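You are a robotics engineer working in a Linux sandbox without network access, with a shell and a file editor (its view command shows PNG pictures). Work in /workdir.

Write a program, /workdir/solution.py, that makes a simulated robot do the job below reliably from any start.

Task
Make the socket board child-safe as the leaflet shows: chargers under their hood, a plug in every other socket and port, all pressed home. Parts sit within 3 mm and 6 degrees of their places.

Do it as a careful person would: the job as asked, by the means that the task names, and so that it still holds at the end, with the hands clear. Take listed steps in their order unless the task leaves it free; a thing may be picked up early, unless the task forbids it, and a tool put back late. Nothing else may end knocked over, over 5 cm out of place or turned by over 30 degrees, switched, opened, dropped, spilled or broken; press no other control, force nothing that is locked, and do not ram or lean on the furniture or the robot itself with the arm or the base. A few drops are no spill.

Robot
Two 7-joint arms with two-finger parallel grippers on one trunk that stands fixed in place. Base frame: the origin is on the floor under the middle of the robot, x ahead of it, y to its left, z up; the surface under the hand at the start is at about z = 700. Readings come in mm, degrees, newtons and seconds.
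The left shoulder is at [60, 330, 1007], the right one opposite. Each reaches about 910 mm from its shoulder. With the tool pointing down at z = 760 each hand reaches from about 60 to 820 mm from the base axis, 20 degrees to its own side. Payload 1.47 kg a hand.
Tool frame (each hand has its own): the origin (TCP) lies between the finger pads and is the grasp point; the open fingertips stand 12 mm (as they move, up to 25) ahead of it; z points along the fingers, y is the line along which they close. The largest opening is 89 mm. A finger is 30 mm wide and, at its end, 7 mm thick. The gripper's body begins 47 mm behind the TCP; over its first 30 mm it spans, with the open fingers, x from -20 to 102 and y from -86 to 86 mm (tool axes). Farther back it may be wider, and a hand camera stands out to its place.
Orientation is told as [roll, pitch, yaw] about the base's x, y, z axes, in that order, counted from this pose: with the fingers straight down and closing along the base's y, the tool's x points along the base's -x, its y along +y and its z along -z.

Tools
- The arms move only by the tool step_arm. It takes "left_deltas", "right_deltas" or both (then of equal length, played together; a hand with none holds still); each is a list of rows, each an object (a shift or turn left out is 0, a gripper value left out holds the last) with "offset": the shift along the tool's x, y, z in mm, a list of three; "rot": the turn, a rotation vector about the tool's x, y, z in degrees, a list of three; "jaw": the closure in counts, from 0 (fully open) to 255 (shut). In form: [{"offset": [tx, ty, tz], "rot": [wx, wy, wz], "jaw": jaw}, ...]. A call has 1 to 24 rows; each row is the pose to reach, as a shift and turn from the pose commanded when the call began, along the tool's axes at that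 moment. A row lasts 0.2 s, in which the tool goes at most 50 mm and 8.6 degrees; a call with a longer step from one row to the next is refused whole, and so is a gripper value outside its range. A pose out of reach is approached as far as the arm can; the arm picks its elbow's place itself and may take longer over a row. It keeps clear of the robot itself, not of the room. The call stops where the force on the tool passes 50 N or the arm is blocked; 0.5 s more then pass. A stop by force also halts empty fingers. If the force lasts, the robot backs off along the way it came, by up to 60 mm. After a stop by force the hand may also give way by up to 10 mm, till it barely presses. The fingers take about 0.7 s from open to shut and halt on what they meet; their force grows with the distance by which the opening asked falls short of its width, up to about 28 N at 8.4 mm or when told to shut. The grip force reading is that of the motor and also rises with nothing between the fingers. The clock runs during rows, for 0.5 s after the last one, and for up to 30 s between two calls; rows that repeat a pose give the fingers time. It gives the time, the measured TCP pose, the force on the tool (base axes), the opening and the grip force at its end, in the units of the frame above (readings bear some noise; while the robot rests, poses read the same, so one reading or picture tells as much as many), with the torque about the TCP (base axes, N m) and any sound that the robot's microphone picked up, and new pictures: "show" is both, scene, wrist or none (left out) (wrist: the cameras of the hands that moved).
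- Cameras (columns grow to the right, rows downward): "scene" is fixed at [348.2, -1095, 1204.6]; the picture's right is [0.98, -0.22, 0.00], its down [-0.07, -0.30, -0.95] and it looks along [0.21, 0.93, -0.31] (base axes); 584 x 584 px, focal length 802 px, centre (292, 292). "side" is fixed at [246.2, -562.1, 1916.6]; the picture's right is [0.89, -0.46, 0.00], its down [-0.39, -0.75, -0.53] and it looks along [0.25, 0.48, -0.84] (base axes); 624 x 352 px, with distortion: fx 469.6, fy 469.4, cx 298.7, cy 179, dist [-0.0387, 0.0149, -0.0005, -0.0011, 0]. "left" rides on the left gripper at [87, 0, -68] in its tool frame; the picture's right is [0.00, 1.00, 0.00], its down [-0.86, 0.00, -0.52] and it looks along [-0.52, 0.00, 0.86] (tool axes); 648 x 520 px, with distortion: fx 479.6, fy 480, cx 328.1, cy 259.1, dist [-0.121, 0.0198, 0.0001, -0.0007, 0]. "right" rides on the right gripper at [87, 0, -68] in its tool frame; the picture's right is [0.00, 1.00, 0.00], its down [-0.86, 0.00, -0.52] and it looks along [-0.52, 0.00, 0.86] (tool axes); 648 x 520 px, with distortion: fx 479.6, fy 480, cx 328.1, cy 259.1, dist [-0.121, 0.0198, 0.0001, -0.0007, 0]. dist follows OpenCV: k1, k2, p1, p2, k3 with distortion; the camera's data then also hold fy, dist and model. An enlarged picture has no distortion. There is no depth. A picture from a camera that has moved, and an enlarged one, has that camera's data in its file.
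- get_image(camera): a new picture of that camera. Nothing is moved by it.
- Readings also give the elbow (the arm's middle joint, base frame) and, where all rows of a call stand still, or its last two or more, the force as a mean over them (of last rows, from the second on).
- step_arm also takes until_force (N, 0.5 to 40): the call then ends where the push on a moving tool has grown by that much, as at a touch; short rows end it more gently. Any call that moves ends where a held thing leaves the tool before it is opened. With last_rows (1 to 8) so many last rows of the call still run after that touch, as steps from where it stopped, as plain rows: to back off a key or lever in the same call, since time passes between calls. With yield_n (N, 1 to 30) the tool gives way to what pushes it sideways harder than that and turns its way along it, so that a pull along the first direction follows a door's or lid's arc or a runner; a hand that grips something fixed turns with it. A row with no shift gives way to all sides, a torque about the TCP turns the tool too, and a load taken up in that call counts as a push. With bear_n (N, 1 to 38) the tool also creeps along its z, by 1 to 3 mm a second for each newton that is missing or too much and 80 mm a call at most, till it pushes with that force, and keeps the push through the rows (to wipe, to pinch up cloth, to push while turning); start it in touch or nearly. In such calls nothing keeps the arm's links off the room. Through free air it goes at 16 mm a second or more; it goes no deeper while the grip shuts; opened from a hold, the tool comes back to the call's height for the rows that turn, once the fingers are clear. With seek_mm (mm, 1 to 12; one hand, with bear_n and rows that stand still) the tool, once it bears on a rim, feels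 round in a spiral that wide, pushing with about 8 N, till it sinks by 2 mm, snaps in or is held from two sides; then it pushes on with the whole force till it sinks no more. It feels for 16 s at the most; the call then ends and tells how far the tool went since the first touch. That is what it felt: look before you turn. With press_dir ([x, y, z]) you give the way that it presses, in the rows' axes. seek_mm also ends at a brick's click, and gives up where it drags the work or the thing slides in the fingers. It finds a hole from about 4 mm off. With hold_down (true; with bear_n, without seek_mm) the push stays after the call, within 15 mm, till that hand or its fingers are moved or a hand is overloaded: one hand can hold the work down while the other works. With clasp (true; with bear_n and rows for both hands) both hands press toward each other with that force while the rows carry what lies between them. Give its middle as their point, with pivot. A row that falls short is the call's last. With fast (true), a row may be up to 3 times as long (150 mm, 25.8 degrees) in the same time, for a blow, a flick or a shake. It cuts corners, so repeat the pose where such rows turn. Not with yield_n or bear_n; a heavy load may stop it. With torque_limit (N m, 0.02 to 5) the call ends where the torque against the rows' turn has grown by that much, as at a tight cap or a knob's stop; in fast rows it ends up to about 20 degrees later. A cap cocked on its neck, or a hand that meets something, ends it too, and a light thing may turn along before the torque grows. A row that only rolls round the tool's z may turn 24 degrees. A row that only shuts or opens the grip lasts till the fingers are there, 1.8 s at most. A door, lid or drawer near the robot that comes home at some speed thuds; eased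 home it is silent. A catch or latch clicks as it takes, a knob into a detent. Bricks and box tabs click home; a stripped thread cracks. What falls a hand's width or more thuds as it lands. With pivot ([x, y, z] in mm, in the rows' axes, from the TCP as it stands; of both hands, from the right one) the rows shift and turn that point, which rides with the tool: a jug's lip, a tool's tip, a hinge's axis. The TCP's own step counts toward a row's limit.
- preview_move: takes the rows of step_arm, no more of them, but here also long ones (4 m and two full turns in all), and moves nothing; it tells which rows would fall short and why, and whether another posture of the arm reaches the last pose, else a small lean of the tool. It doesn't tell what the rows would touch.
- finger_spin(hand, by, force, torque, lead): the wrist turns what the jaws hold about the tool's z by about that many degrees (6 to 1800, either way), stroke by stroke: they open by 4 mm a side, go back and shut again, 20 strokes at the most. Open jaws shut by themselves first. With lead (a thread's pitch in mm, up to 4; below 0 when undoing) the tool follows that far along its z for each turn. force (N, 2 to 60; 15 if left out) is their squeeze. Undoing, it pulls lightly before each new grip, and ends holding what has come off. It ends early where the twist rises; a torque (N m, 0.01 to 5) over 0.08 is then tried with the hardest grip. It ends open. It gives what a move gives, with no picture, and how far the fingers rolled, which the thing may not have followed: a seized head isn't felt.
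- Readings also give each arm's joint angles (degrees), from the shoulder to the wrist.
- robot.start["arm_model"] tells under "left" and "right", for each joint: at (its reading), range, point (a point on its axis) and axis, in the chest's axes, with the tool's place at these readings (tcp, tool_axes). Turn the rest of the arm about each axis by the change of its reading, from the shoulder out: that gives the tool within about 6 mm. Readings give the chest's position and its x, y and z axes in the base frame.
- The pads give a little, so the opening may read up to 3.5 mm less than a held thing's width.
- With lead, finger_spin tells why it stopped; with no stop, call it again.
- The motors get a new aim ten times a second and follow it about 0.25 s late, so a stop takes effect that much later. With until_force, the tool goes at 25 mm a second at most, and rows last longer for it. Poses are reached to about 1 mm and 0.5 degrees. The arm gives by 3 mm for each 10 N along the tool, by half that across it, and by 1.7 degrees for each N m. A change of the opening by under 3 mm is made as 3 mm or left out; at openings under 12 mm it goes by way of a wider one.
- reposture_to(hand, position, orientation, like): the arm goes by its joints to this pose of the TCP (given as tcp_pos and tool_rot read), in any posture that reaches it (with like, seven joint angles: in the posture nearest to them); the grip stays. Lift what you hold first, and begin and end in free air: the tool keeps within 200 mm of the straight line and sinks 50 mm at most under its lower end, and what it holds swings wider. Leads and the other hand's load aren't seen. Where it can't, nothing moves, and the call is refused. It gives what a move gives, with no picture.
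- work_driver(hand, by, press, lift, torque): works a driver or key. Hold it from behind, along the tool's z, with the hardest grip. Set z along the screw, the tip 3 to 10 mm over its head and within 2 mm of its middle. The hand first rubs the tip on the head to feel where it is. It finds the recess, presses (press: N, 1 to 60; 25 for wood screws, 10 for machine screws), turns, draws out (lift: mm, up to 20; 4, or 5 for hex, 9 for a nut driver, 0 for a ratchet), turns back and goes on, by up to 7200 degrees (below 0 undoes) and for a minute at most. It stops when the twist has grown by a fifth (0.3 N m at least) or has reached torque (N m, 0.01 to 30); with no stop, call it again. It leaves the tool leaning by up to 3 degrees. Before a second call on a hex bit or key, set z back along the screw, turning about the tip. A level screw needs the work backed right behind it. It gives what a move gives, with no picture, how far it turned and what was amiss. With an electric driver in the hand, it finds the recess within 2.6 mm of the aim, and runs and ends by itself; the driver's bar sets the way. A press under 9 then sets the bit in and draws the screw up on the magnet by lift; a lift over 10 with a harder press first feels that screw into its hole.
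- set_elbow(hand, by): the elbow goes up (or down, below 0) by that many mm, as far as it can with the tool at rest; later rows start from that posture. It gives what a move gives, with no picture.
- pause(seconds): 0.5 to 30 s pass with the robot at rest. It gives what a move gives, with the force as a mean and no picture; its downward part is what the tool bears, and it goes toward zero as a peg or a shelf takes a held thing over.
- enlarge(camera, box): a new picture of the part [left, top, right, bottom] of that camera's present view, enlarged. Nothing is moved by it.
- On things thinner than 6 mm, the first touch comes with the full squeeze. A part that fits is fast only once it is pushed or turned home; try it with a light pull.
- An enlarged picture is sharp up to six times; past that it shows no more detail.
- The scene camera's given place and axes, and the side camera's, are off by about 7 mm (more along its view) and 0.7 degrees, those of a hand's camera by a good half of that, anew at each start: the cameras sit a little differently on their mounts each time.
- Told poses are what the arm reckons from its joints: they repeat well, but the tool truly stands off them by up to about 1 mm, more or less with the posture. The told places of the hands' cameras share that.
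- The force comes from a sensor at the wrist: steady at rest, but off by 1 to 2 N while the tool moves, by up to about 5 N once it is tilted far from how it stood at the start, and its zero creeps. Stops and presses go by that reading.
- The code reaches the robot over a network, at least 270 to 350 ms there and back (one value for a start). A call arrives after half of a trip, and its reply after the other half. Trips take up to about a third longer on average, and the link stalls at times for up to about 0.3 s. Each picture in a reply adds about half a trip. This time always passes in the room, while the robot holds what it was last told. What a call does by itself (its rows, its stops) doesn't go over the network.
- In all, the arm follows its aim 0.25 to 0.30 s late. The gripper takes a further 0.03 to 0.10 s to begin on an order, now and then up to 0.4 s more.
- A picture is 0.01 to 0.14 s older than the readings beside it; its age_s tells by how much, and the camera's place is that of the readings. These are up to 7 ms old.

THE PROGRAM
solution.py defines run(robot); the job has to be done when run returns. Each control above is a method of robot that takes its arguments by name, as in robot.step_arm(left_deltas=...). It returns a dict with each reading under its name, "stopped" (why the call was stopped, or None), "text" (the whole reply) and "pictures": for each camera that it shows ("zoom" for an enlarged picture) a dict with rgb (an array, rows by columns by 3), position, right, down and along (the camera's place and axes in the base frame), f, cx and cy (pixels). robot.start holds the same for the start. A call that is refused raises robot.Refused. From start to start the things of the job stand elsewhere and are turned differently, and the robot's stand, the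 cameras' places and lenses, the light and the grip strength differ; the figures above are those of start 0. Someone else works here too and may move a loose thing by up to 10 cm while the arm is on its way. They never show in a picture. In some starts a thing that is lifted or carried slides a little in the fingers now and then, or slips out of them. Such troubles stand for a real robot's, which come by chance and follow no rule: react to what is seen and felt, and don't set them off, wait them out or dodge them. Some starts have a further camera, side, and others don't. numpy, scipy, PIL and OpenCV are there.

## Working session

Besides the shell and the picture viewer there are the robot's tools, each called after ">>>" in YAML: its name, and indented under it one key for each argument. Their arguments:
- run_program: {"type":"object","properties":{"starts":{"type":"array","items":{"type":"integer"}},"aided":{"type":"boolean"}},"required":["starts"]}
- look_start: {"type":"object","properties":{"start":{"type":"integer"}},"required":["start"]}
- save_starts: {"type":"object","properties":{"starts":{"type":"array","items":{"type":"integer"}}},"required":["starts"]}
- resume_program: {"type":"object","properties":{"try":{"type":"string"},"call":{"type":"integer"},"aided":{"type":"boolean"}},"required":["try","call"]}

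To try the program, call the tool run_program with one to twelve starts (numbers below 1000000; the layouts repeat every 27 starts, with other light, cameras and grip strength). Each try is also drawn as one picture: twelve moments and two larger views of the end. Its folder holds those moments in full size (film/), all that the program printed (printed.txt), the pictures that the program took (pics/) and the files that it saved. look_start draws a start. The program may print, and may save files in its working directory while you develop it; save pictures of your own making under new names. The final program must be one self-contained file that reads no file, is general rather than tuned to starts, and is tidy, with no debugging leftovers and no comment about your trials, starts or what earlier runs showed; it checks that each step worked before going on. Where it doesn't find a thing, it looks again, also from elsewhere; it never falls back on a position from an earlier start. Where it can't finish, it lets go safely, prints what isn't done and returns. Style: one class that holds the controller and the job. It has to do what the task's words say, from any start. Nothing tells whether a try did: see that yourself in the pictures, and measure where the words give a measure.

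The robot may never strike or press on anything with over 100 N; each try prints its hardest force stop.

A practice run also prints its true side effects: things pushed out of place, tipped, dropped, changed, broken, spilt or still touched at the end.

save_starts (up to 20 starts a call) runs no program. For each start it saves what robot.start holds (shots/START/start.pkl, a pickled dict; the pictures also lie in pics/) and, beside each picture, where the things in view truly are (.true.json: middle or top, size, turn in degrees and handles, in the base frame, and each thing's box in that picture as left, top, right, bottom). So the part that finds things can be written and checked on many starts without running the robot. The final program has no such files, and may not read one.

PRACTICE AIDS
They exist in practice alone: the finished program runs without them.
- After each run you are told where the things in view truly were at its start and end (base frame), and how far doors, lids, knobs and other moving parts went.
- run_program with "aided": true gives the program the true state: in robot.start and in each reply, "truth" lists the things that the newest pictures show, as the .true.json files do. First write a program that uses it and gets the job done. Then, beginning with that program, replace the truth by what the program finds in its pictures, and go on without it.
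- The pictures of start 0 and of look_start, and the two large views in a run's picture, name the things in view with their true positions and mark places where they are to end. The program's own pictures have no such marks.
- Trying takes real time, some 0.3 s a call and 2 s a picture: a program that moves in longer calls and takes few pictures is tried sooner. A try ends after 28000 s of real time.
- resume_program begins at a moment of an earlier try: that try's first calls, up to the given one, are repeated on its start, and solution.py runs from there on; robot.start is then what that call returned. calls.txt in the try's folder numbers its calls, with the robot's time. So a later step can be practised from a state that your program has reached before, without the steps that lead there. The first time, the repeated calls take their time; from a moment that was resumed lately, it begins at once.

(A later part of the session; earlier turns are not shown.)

View /workdir/dev/m1.png

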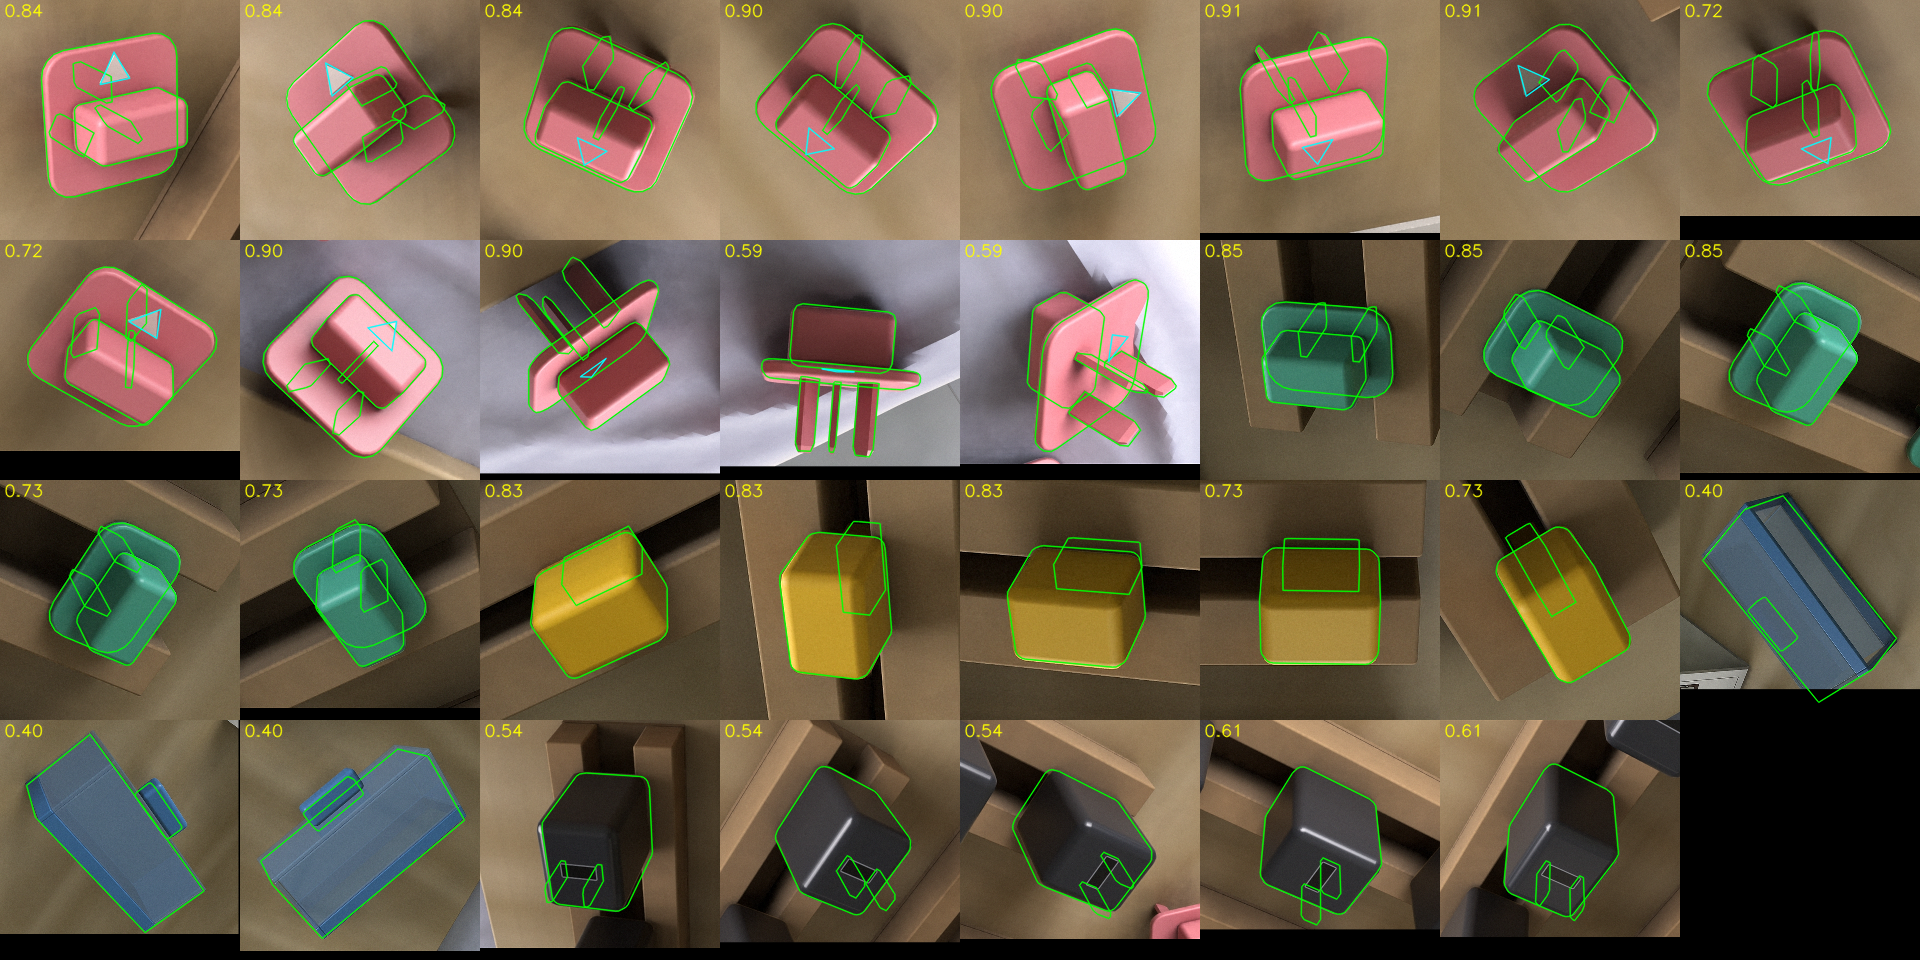

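```bash
cd /workdir && ls -la . src dev && wc -l src/*.py && cat src/a_geometry.py src/b_shapes.py
```

```text
.:
total 112
drwxr-xr-x  8 agent agent  4096 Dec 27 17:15 .
drwxr-xr-x 22 root  root   4096 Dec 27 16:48 ..
drwxr-xr-x  2 agent agent  4096 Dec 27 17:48 dev
drwxr-xr-x  2 agent agent  4096 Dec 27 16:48 pics
drwxr-xr-x 16 agent agent  4096 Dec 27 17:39 runs
drwxr-xr-x 30 agent agent  4096 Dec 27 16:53 shots
-rw-r--r--  1 agent agent 74260 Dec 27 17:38 solution.py
drwxr-xr-x  2 agent agent  4096 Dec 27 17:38 src
drwxr-xr-x  3 agent agent  4096 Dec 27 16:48 start0

dev:
total 4648
drwxr-xr-x 2 agent agent    4096 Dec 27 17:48 .
drwxr-xr-x 8 agent agent    4096 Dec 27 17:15 ..
-rw-r--r-- 1 agent agent    4751 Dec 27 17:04 ba.pkl
-rw-r--r-- 1 agent agent    4396 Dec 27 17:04 ba.py
-rw-r--r-- 1 agent agent    3479 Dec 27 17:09 base.py
-rw-r--r-- 1 agent agent     292 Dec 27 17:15 build.py
-rw-r--r-- 1 agent agent    1238 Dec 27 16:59 grid.py
-rw-r--r-- 1 agent agent    1014 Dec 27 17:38 hook_collect.py
-rw-r--r-- 1 agent agent     981 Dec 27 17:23 hook_log.py
-rw-r--r-- 1 agent agent    1317 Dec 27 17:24 hook_survey.py
-rw-r--r-- 1 agent agent    1998 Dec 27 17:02 kin.py
-rw-r--r-- 1 agent agent     385 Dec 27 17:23 logs.py
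-rw-r--r-- 1 agent agent 2908713 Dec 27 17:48 m1.png
-rw-r--r-- 1 agent agent 1600692 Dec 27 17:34 m2.png
-rw-r--r-- 1 agent agent     677 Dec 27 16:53 mont.py
-rw-r--r-- 1 agent agent    1098 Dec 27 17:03 rect.py
-rw-r--r-- 1 agent agent    1577 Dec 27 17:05 rect2.py
-rw-r--r-- 1 agent agent   72261 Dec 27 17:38 sol.py
-rw-r--r-- 1 agent agent     815 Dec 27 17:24 t1.py
-rw-r--r-- 1 agent agent     660 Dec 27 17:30 t2.py
-rw-r--r-- 1 agent agent    1025 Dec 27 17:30 t3.py
-rw-r--r-- 1 agent agent     545 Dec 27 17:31 t4.py
-rw-r--r-- 1 agent agent     282 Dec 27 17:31 t5.py
-rw-r--r-- 1 agent agent    1802 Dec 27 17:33 t6.py
-rw-r--r-- 1 agent agent     528 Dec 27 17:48 t7.py
-rw-r--r-- 1 agent agent   69028 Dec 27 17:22 truth.pkl
-rw-r--r-- 1 agent agent    2925 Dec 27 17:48 util.py

src:
total 88
drwxr-xr-x 2 agent agent  4096 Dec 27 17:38 .
drwxr-xr-x 8 agent agent  4096 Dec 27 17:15 ..
-rw-r--r-- 1 agent agent  9776 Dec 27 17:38 a_geometry.py
-rw-r--r-- 1 agent agent  7831 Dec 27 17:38 b_shapes.py
-rw-r--r-- 1 agent agent 20207 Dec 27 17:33 c_vision.py
-rw-r--r-- 1 agent agent  5795 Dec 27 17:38 d_map.py
-rw-r--r-- 1 agent agent 13571 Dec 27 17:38 e_plan.py
-rw-r--r-- 1 agent agent 15081 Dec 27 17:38 f_job.py
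  242 src/a_geometry.py
  145 src/b_shapes.py
  392 src/c_vision.py
  109 src/d_map.py
  241 src/e_plan.py
  290 src/f_job.py
 1419 total
"""Makes the socket board child-safe: safety plugs, port plugs, chargers, then the hood.

Lengths are in mm, forces in N; poses are 4 x 4 matrices in the base frame unless named otherwise.
"""
import itertools
from functools import lru_cache
from types import SimpleNamespace

import cv2
import numpy as np
from scipy.ndimage import maximum_filter1d
from scipy.optimize import least_squares
from scipy.spatial import ConvexHull
from scipy.spatial.transform import Rotation, Slerp

# ---------------------------------------------------------------- poses

UP = np.array([0.0, 0.0, 1.0])
FINGERS_DOWN = np.diag([-1.0, 1.0, -1.0])


def unit(v):
    return v / (np.linalg.norm(v, axis=-1, keepdims=True) + 1e-12)


def wrap(degrees):
    return (degrees + 180.0) % 360.0 - 180.0


def turn(rotvec):
    """Rotation matrices of rotation vectors given in degrees."""
    return Rotation.from_rotvec(np.array(rotvec, float), degrees=True).as_matrix()


def rotvec_of(rotation):
    return Rotation.from_matrix(rotation).as_rotvec(degrees=True)


def about(axis, degrees):
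    """Rotation matrices about the coordinate axis with this index."""
    angle = np.radians(degrees)
    i, j = (axis + 1) % 3, (axis + 2) % 3
    out = np.zeros(np.shape(angle) + (3, 3))
    out[..., axis, axis] = 1.0
    out[..., i, i] = out[..., j, j] = np.cos(angle)
    out[..., j, i] = np.sin(angle)
    out[..., i, j] = -np.sin(angle)
    return out


def pose(position=(0, 0, 0), rotation=np.eye(3)):
    position = np.asarray(position, float)
    out = np.zeros(np.broadcast_shapes(position.shape[:-1], rotation.shape[:-2]) + (4, 4))
    out[..., :3, :3], out[..., :3, 3], out[..., 3, 3] = rotation, position, 1.0
    return out


def inverse(frame):
    rotation = np.swapaxes(frame[..., :3, :3], -1, -2)
    return pose(-np.einsum("...ij,...j->...i", rotation, frame[..., :3, 3]), rotation)


def apply(frame, points):
    """Points (n, 3) carried by one pose, or by each of many."""
    return np.asarray(points, float) @ np.swapaxes(frame[..., :3, :3], -1, -2) + frame[..., None, :3, 3]


def shifted(frame, offset):
    out = frame.copy()
    out[..., :3, 3] += offset
    return out


def apart(a, b):
    """Distance and angle between two poses."""
    return np.linalg.norm(a[:3, 3] - b[:3, 3]), np.linalg.norm(rotvec_of(a[:3, :3].T @ b[:3, :3]))


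def angle_between(a, b):
    return np.degrees(np.arccos(np.clip(np.sum(unit(a) * unit(b), -1), -1.0, 1.0)))


def swing(start, end):
    """Rotation vector of the shortest turn from one direction to another."""
    axis = np.cross(start, end)
    if np.linalg.norm(axis) < 1e-9:
        axis = np.cross(start, [1.0, 0.0, 0.0])
    return unit(axis) * angle_between(start, end)


def lattice(*axes):
    return np.stack(np.meshgrid(*axes, indexing="ij"), -1).reshape(-1, len(axes)).astype(float)


# ---------------------------------------------------------------- the arm

UPPER_ARM = np.array([52.5, 0.0, 293.0])
FOREARM = np.array([-77.5, 0.0, 342.5])
WRIST_TO_TCP = np.array([-76.0, 0.0, 246.8])
FLANGE = np.diag([-1.0, -1.0, 1.0])
EASY_STRETCH, FULL_STRETCH = 615.0, 646.5
JOINT_GIVE = np.array([1.2, 1.2, 2.0, 2.0, 3.0, 9.0, 9.0]) * 1e-6


def arm_of(start, hand):
    """Shoulder, joint signs and joint ranges of one arm."""
    model = start["arm_model"][hand]
    side = np.sign(model["axis"][0][2])
    return SimpleNamespace(shoulder=np.add(start["chest position"], model["point"][0]),
                           signs=np.array([side, 1, side, 1, side, 1, side]), ranges=np.array(model["range"]))


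def chain(arm, joints):
    """Axis and place of each joint, and the tool's pose."""
    links = {2: UPPER_ARM, 3: FOREARM, 5: WRIST_TO_TCP}
    rotation, place, axes, places = np.eye(3), arm.shoulder, [], []
    for i, angle in enumerate(np.asarray(joints) * arm.signs):
        axis = 1 if i % 2 else 2
        axes.append(rotation[:, axis])
        places.append(place)
        rotation = rotation @ about(axis, angle)
        if i in links:
            place = place + rotation @ links[i]
    return np.array(axes), np.array(places), pose(place, rotation @ FLANGE)


def compliance(arm, joints):
    """How the tool's aim and its place part under a load: (mm, rad) for each (N, N mm)."""
    axes, places, tool = chain(arm, joints)
    jacobian = np.hstack([np.cross(axes, tool[:3, 3] - places), axes])
    return jacobian.T @ (JOINT_GIVE[:, None] * jacobian)


def stretch(arm, tools):
    """Least distance from shoulder to wrist that these tool poses need."""
    axis = tools[..., :3, 2]
    flange = tools[..., :3, 3] - WRIST_TO_TCP[2] * axis - arm.shoulder
    along = np.sum(flange * axis, -1)
    across = np.sqrt(np.maximum(np.sum(flange * flange, -1) - along ** 2, 0.0))
    return np.hypot(across + WRIST_TO_TCP[0], along)


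def posture(arm, tool, near=None):
    """The easiest elbow-up joint angles for a tool pose and their cost, or None if there are none."""
    q7 = np.arange(-168.0, 169.0, 3.0)
    hand = tool[:3, :3] @ FLANGE @ about(2, -q7)
    wrist = tool[:3, 3] - hand @ WRIST_TO_TCP - arm.shoulder
    span = np.linalg.norm(wrist, axis=1)
    upper, fore = np.linalg.norm(UPPER_ARM), np.linalg.norm(FOREARM)
    bend = np.arccos(np.clip((span ** 2 - upper ** 2 - fore ** 2) / (2 * upper * fore), -1, 1))
    q4 = np.degrees(bend) + angle_between(UPPER_ARM, FOREARM)
    in_forearm = about(1, -q4) @ UPPER_ARM + FOREARM
    in_hand = np.einsum("nji,nj->ni", hand, wrist)
    ratio = in_forearm[:, 2] / np.hypot(in_hand[:, 0], in_hand[:, 2])
    best = None
    for wrist_side, shoulder_side in itertools.product((1, -1), repeat=2):
        q6 = wrap(np.degrees(wrist_side * np.arccos(np.clip(ratio, -1, 1))
                             - np.arctan2(in_hand[:, 0], in_hand[:, 2])))
        bent = np.einsum("nij,nj->ni", about(1, q6), in_hand)
        q5 = wrap(np.degrees(np.arctan2(0.0, in_forearm[:, 0]) - np.arctan2(bent[:, 1], bent[:, 0])))
        top = hand @ about(1, -q6) @ about(2, -q5) @ about(1, -q4)
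        q1 = np.degrees(np.arctan2(shoulder_side * top[:, 1, 2], shoulder_side * top[:, 0, 2]))
        q2 = shoulder_side * np.degrees(np.arccos(np.clip(top[:, 2, 2], -1, 1)))
        q3 = np.degrees(np.arctan2(shoulder_side * top[:, 2, 1], -shoulder_side * top[:, 2, 0]))
        joints = np.stack([q1, q2, q3, q4, q5, q6, q7], 1) * arm.signs
        free = ((joints > arm.ranges[:, 0] + 5) & (joints < arm.ranges[:, 1] - 5)).all(1)
        normal = top[:, :, 1]
        lean = angle_between(normal, np.cross(UP, wrist))
        cost = ((lean / 30) ** 2 + (q5 / 70) ** 2 + (q3 / 120) ** 2 + (np.maximum(abs(q7) - 145, 0) / 15) ** 2
                + np.maximum(span - EASY_STRETCH, 0) / 10 + np.maximum(q6 - 120, 0) / 15)
        cost[~free | (span > FULL_STRETCH) | (abs(ratio) > 1) | (lean > 60) | (abs(q5) > 115)] = np.inf
        rank = cost if near is None else cost + (abs(joints[:, 6] - near[6]) / 60) ** 2
        i = np.argmin(rank)
        if np.isfinite(cost[i]) and (best is None or rank[i] < best.rank):
            best = SimpleNamespace(joints=joints[i], cost=cost[i], rank=rank[i])
    return best


def lean_and_spin(rotation):
    """A tool's orientation as a lean from straight down, after a spin about the vertical."""
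    lean = swing(-UP, rotation[:, 2])
    upright = turn(-lean) @ rotation @ FINGERS_DOWN
    return lean, np.degrees(np.arctan2(upright[1, 0], upright[0, 0]))


def tool_rotation(lean, spin):
    return turn(lean) @ about(2, spin) @ FINGERS_DOWN


# ---------------------------------------------------------------- the gripper

FULL_GAP = 88.8
FINGER_HALF, FINGER_THICK, PAD_LENGTH = 15.3, 7.0, 38.0
CAMERA_MOUNT = pose([87.0, 0.0, -68.0], about(1, -31.14) @ about(2, 90.0))


def tip_reach(gap):
    """How far the fingertips stand ahead of the TCP."""
    return np.sqrt(55.0 ** 2 - (gap / 2 - 8.5) ** 2) - 29.6


def finger_boxes(gap):
    """Opposite corners of the pads, their backs and the knuckles, in the tool frame."""
    tip, inner = tip_reach(gap), gap / 2
    one = np.array([[[-FINGER_HALF, inner, tip - 40], [FINGER_HALF, inner + FINGER_THICK, tip]],
                    [[-8.5, inner + FINGER_THICK, tip - 40], [8.5, inner + 14, tip - 8.5]],
                    [[-14.0, inner + 1, tip - 62], [14.0, inner + 21, tip - 40]]])
    return np.concatenate([one, one * [1, -1, 1]])


def box_corners(low, high):
    return lattice(*zip(low, high))


def box_edges(low, high, step):
    """Points along the edges of a box."""
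    ticks = [np.linspace(a, b, int(np.ceil(abs(b - a) / step)) + 1) for a, b in zip(low, high)]
    points = lattice(*ticks)
    return points[(np.isclose(points, low) | np.isclose(points, high)).sum(1) >= 2]


@lru_cache(maxsize=None)
def finger_points(gap):
    """Outline of the front ends of both fingers."""
    boxes = finger_boxes(gap)[[0, 1, 3, 4]]
    return np.vstack([box_edges(*box, 7.7 if i % 2 else 5.2) for i, box in enumerate(boxes)])


@lru_cache(maxsize=None)
def body_points(gap):
    """Outline of the knuckles, the gripper's body, its camera and the wrist."""
    tip, inner = tip_reach(gap), gap / 2
    knuckles = [box_edges(*box, 15.0) for box in finger_boxes(gap)[[2, 5]]]
    links = lattice([-7, 7], [-0.39 * gap - 52, 0.39 * gap + 52], [tip - 66, tip - 82])
    housing = [box_edges([-25, -51, -60], [25, 51, -46], 17.0), box_edges([-37, -48, -153], [37, 48, -125], 30.0),
               box_edges([-57, -18, -119], [-30, 18, -82], 13.0)]
    camera = apply(CAMERA_MOUNT, box_edges([-20, -15, -27], [20, 15, 0], 14.0))
    rings = [apply(pose([0, 0, z], about(2, np.arange(0, 360, 45))), [[40, 0, 0]])[:, 0] for z in (-180, -230, -285)]
    return np.vstack(knuckles + [links, [[0, inner + 33, tip - 55], [0, -inner - 33, tip - 55]]]
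                     + housing + [camera] + rings)


# ---------------------------------------------------------------- the things of the job

def block(size, centre, corner=0.0, edge=0.0):
    """A convex piece: a box with rounded upright corners and rounded rims."""
    half = np.array(size) / 2
    points = []
    for quarter, arc, rim, side in lattice(range(4), np.linspace(0, 90, 5), (0, 45, 90), (-1, 1)):
        heading, rim = np.radians(quarter * 90 + arc), np.radians(rim)
        middle = np.radians(quarter * 90 + 45)
        flat = np.sign([np.cos(middle), np.sin(middle)]) * (half[:2] - corner)
        flat += (corner - edge + edge * np.cos(rim)) * np.array([np.cos(heading), np.sin(heading)])
        points.append([*flat, side * (half[2] - edge + edge * np.sin(rim))])
    return SimpleNamespace(frame=pose(centre), half=half, round=corner, edge=edge, pin=False,
                           points=np.unique(np.round(points, 4), axis=0) + centre)


def blade(size, x, y, yaw=0.0, taper=(0.35, 0.8, 2.0)):
    """A convex piece: a flat pin with a tapered tip that hangs under the seating plane."""
    half = np.array(size) / 2
    frame = pose([x, y, -half[2]], about(2, yaw))
    shank = box_corners(-half + [0, 0, taper[2]], half)
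    tip = box_corners(-half + [taper[0], taper[1], 0], half * [1, 1, -1] - [taper[0], taper[1], 0])
    return SimpleNamespace(frame=frame, half=half, pin=True, points=apply(frame, np.vstack([shank, tip])))


def rectangle(x, y, z, width, height, corner, step=4.0):
    """Points and outward normals along the straight sides of a level, rounded rectangle."""
    half, points, normals = (width / 2, height / 2), [], []
    for axis, sign in itertools.product((0, 1), (-1, 1)):
        run = half[1 - axis] - corner
        for along in np.linspace(-run, run, max(3, int(2 * run / step) + 1)):
            point, normal = np.array([x, y, z], float), np.zeros(3)
            point[axis] += sign * half[axis]
            point[1 - axis] += along
            normal[axis] = sign
            points.append(point)
            normals.append(normal)
    return np.array(points), np.array(normals)


def resting_ways(pieces, middle):
    """The ways a part can lie on a level surface: its rotation, its height and how far it may rock."""
    points = np.vstack([piece.points for piece in pieces])
    ways = []
    for plane in np.unique(np.round(ConvexHull(points).equations, 3), axis=0):
        rotation = turn(swing(unit(plane[:3]), -UP))
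        placed = (points - middle) @ rotation.T
        depth = -placed[:, 2].min()
        feet = cv2.convexHull(placed[placed[:, 2] < 0.25 - depth, :2].astype(np.float32))
        margin = cv2.pointPolygonTest(feet, (0.0, 0.0), True) if len(feet) > 2 else -1.0
        if margin > 1.0:
            ways.append(SimpleNamespace(rotation=rotation, height=depth - (rotation @ middle)[2],
                                        rock=np.degrees(np.arctan2(margin, depth)), depth=depth))
    kept = []
    for way in sorted(ways, key=lambda way: (round(way.depth, 1), -way.rock)):
        if all(angle_between(way.rotation[2], other.rotation[2]) > 12 for other in kept):
            kept.append(way)
    return kept


def part(name, pieces, seats, grips, entry, press, mark=None, bare_pins=False):
    """A kind of part. Its frame lies where it meets the board, with z up when it is seated.

    grips lists (piece, closing axis, whether it can be pressed home so); entry is the height at which it
    begins to engage, press the force that seats it.
    """
    volumes = [np.prod(piece.half) for piece in pieces]
    middle = np.average([piece.frame[:3, 3] for piece in pieces], axis=0, weights=volumes)
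    points = np.vstack([piece.points for piece in pieces])
    return SimpleNamespace(name=name, pieces=pieces, seats=[pose(seat) for seat in seats], grips=grips, entry=entry,
                           press=press, mark=mark, middle=middle, points=points, shadow=ConvexHull(points).area / 4.4,
                           coloured=[piece for piece in pieces if not (bare_pins and piece.pin)],
                           radius=np.linalg.norm(points - middle, axis=1).max(), top=points[:, 2].max(),
                           twins=[pose()] if mark is not None else [pose(), pose(rotation=about(2, 180))],
                           ways=resting_ways(pieces, middle))


def middle_of(kind, frame):
    return apply(frame, kind.middle[None])[..., 0, :]


def placed(kind, rotation, middle):
    """The pose of a part that has this rotation and its middle here."""
    return pose(middle - rotation @ kind.middle, rotation)


def turn_between(kind, a, b):
    """The angle between two poses of a part, whichever of its like ends is taken."""
    return min(apart(a @ twin, b)[1] for twin in kind.twins)


STRIP_Y, STRIP_SIZE, BOARD_HEIGHT, PAD_HEIGHT = 44.0, (399.0, 56.0), 42.0, 8.0

THREE_PIN = part(
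    "three-pin plug",
    [block((24, 12, 14), (0, 0, 10), 2.0, 2.0), block((36, 36, 3), (0, 0, 1.5), 6.0, 1.0),
     blade((1.5, 6.3, 17), 0, 6.1), blade((1.5, 6.3, 17), -6.8, -6.15, -30), blade((1.5, 6.3, 17), 6.8, -6.15, 30)],
    seats=[(-160 + 56 * i, STRIP_Y, 0) for i in range(6)],
    grips=[(0, 1, True), (0, 0, True), (1, 0, False), (1, 1, False)], entry=17.0, press=23.0,
    mark=np.array([[-4.0, 9.0, 3.1], [4.0, 9.0, 3.1], [0.0, 16.0, 3.1]]))
TWO_PIN = part(
    "two-pin plug",
    [block((20, 12, 14), (0, 0, 10), 2.0, 2.0), block((30, 22, 3), (0, 0, 1.5), 6.0, 1.0),
     blade((1.5, 6.3, 16), -6.3, 0), blade((1.5, 6.3, 16), 6.3, 0)],
    seats=[(-40 + 42 * i, -STRIP_Y, 0) for i in range(3)],
    grips=[(0, 1, True), (0, 0, True), (1, 0, False), (1, 1, False)], entry=16.0, press=23.0)
PORT_PLUG = part(
    "port plug",
    [block((13, 18, 15), (0, 0, 7.5), 2.0, 2.0), blade((4.5, 12, 9), 0, 0, taper=(0.5, 0.5, 1.0))],
    seats=[(88 + 30 * i, -STRIP_Y, 0) for i in range(4)],
    grips=[(0, 1, True), (0, 0, True), (0, 2, False)], entry=9.0, press=17.0)
CHARGER = part(
    "charger",
    [block((28, 34, 40), (0, 0, 20), 4.0, 4.0), blade((1.5, 6.3, 16), -6.3, 0), blade((1.5, 6.3, 16), 6.3, 0)],
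    seats=[(-170 + 39 * i, -STRIP_Y, PAD_HEIGHT) for i in range(3)],
    grips=[(0, 1, True), (0, 0, True)], entry=16.0, press=23.0, bare_pins=True)
HOOD = part(
    "hood",
    [block((40, 12, 14), (0, 0, 61), 2.0, 2.0), block((128, 48, 54), (0, 0, 27), 0.5, 0.5)],
    seats=[(-132, -STRIP_Y, 0)],
    grips=[(0, 1, True), (0, 0, True), (1, 1, True), (1, 2, False)], entry=PAD_HEIGHT, press=28.0)
LEAFLET_ORDER = (THREE_PIN, TWO_PIN, PORT_PLUG, CHARGER, HOOD)

BOARD_PIECES = [block((*STRIP_SIZE, 30), (0, STRIP_Y, -15)), block((*STRIP_SIZE, 30), (0, -STRIP_Y, -15)),
                block((123, 43, PAD_HEIGHT), (-132, -STRIP_Y, PAD_HEIGHT / 2)), block((24, 26, 8), (172, STRIP_Y, 4)),
                block((432, 202, 22), (1, 11, -31)), block((50, 34, 30), (-122, 92, -15))]


def board_lines():
    """The printed outlines round the sockets (dark or light lines) and the strips' rims (shade 0)."""
    printed = [(THREE_PIN, 39.7, 39.7, 8, -1), (TWO_PIN, 32.3, 26.7, 6, -1), (PORT_PLUG, 15.2, 22.8, 4, -1),
               (CHARGER, 32.2, 35.8, 7, 1)]
    runs = [(*rectangle(*seat[:3, 3], width, height, corner), shade)
            for kind, width, height, corner, shade in printed for seat in kind.seats]
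    runs += [(*rectangle(0, y, 0, *STRIP_SIZE, 4, 7.0), 0) for y in (STRIP_Y, -STRIP_Y)]
    return SimpleNamespace(points=np.vstack([run[0] for run in runs]), normals=np.vstack([run[1] for run in runs]),
                           shade=np.concatenate([np.full(len(run[0]), run[2]) for run in runs]))


BOARD_LINES = board_lines()
LEAFLET_WIDTH, LEAFLET_SLOPE = 425.0, np.array([150.0, 0.0, 265.0])
TABLE_LEVEL, MAT_HEIGHT, RACK_HEIGHT, RAIL_WIDTH = 700.0, 15.0, 20.0, 12.0
CELL, MAP_CORNER, MAP_SIZE = 2.0, np.array([50.0, -900.0]), np.array([1300.0, 1800.0])
```

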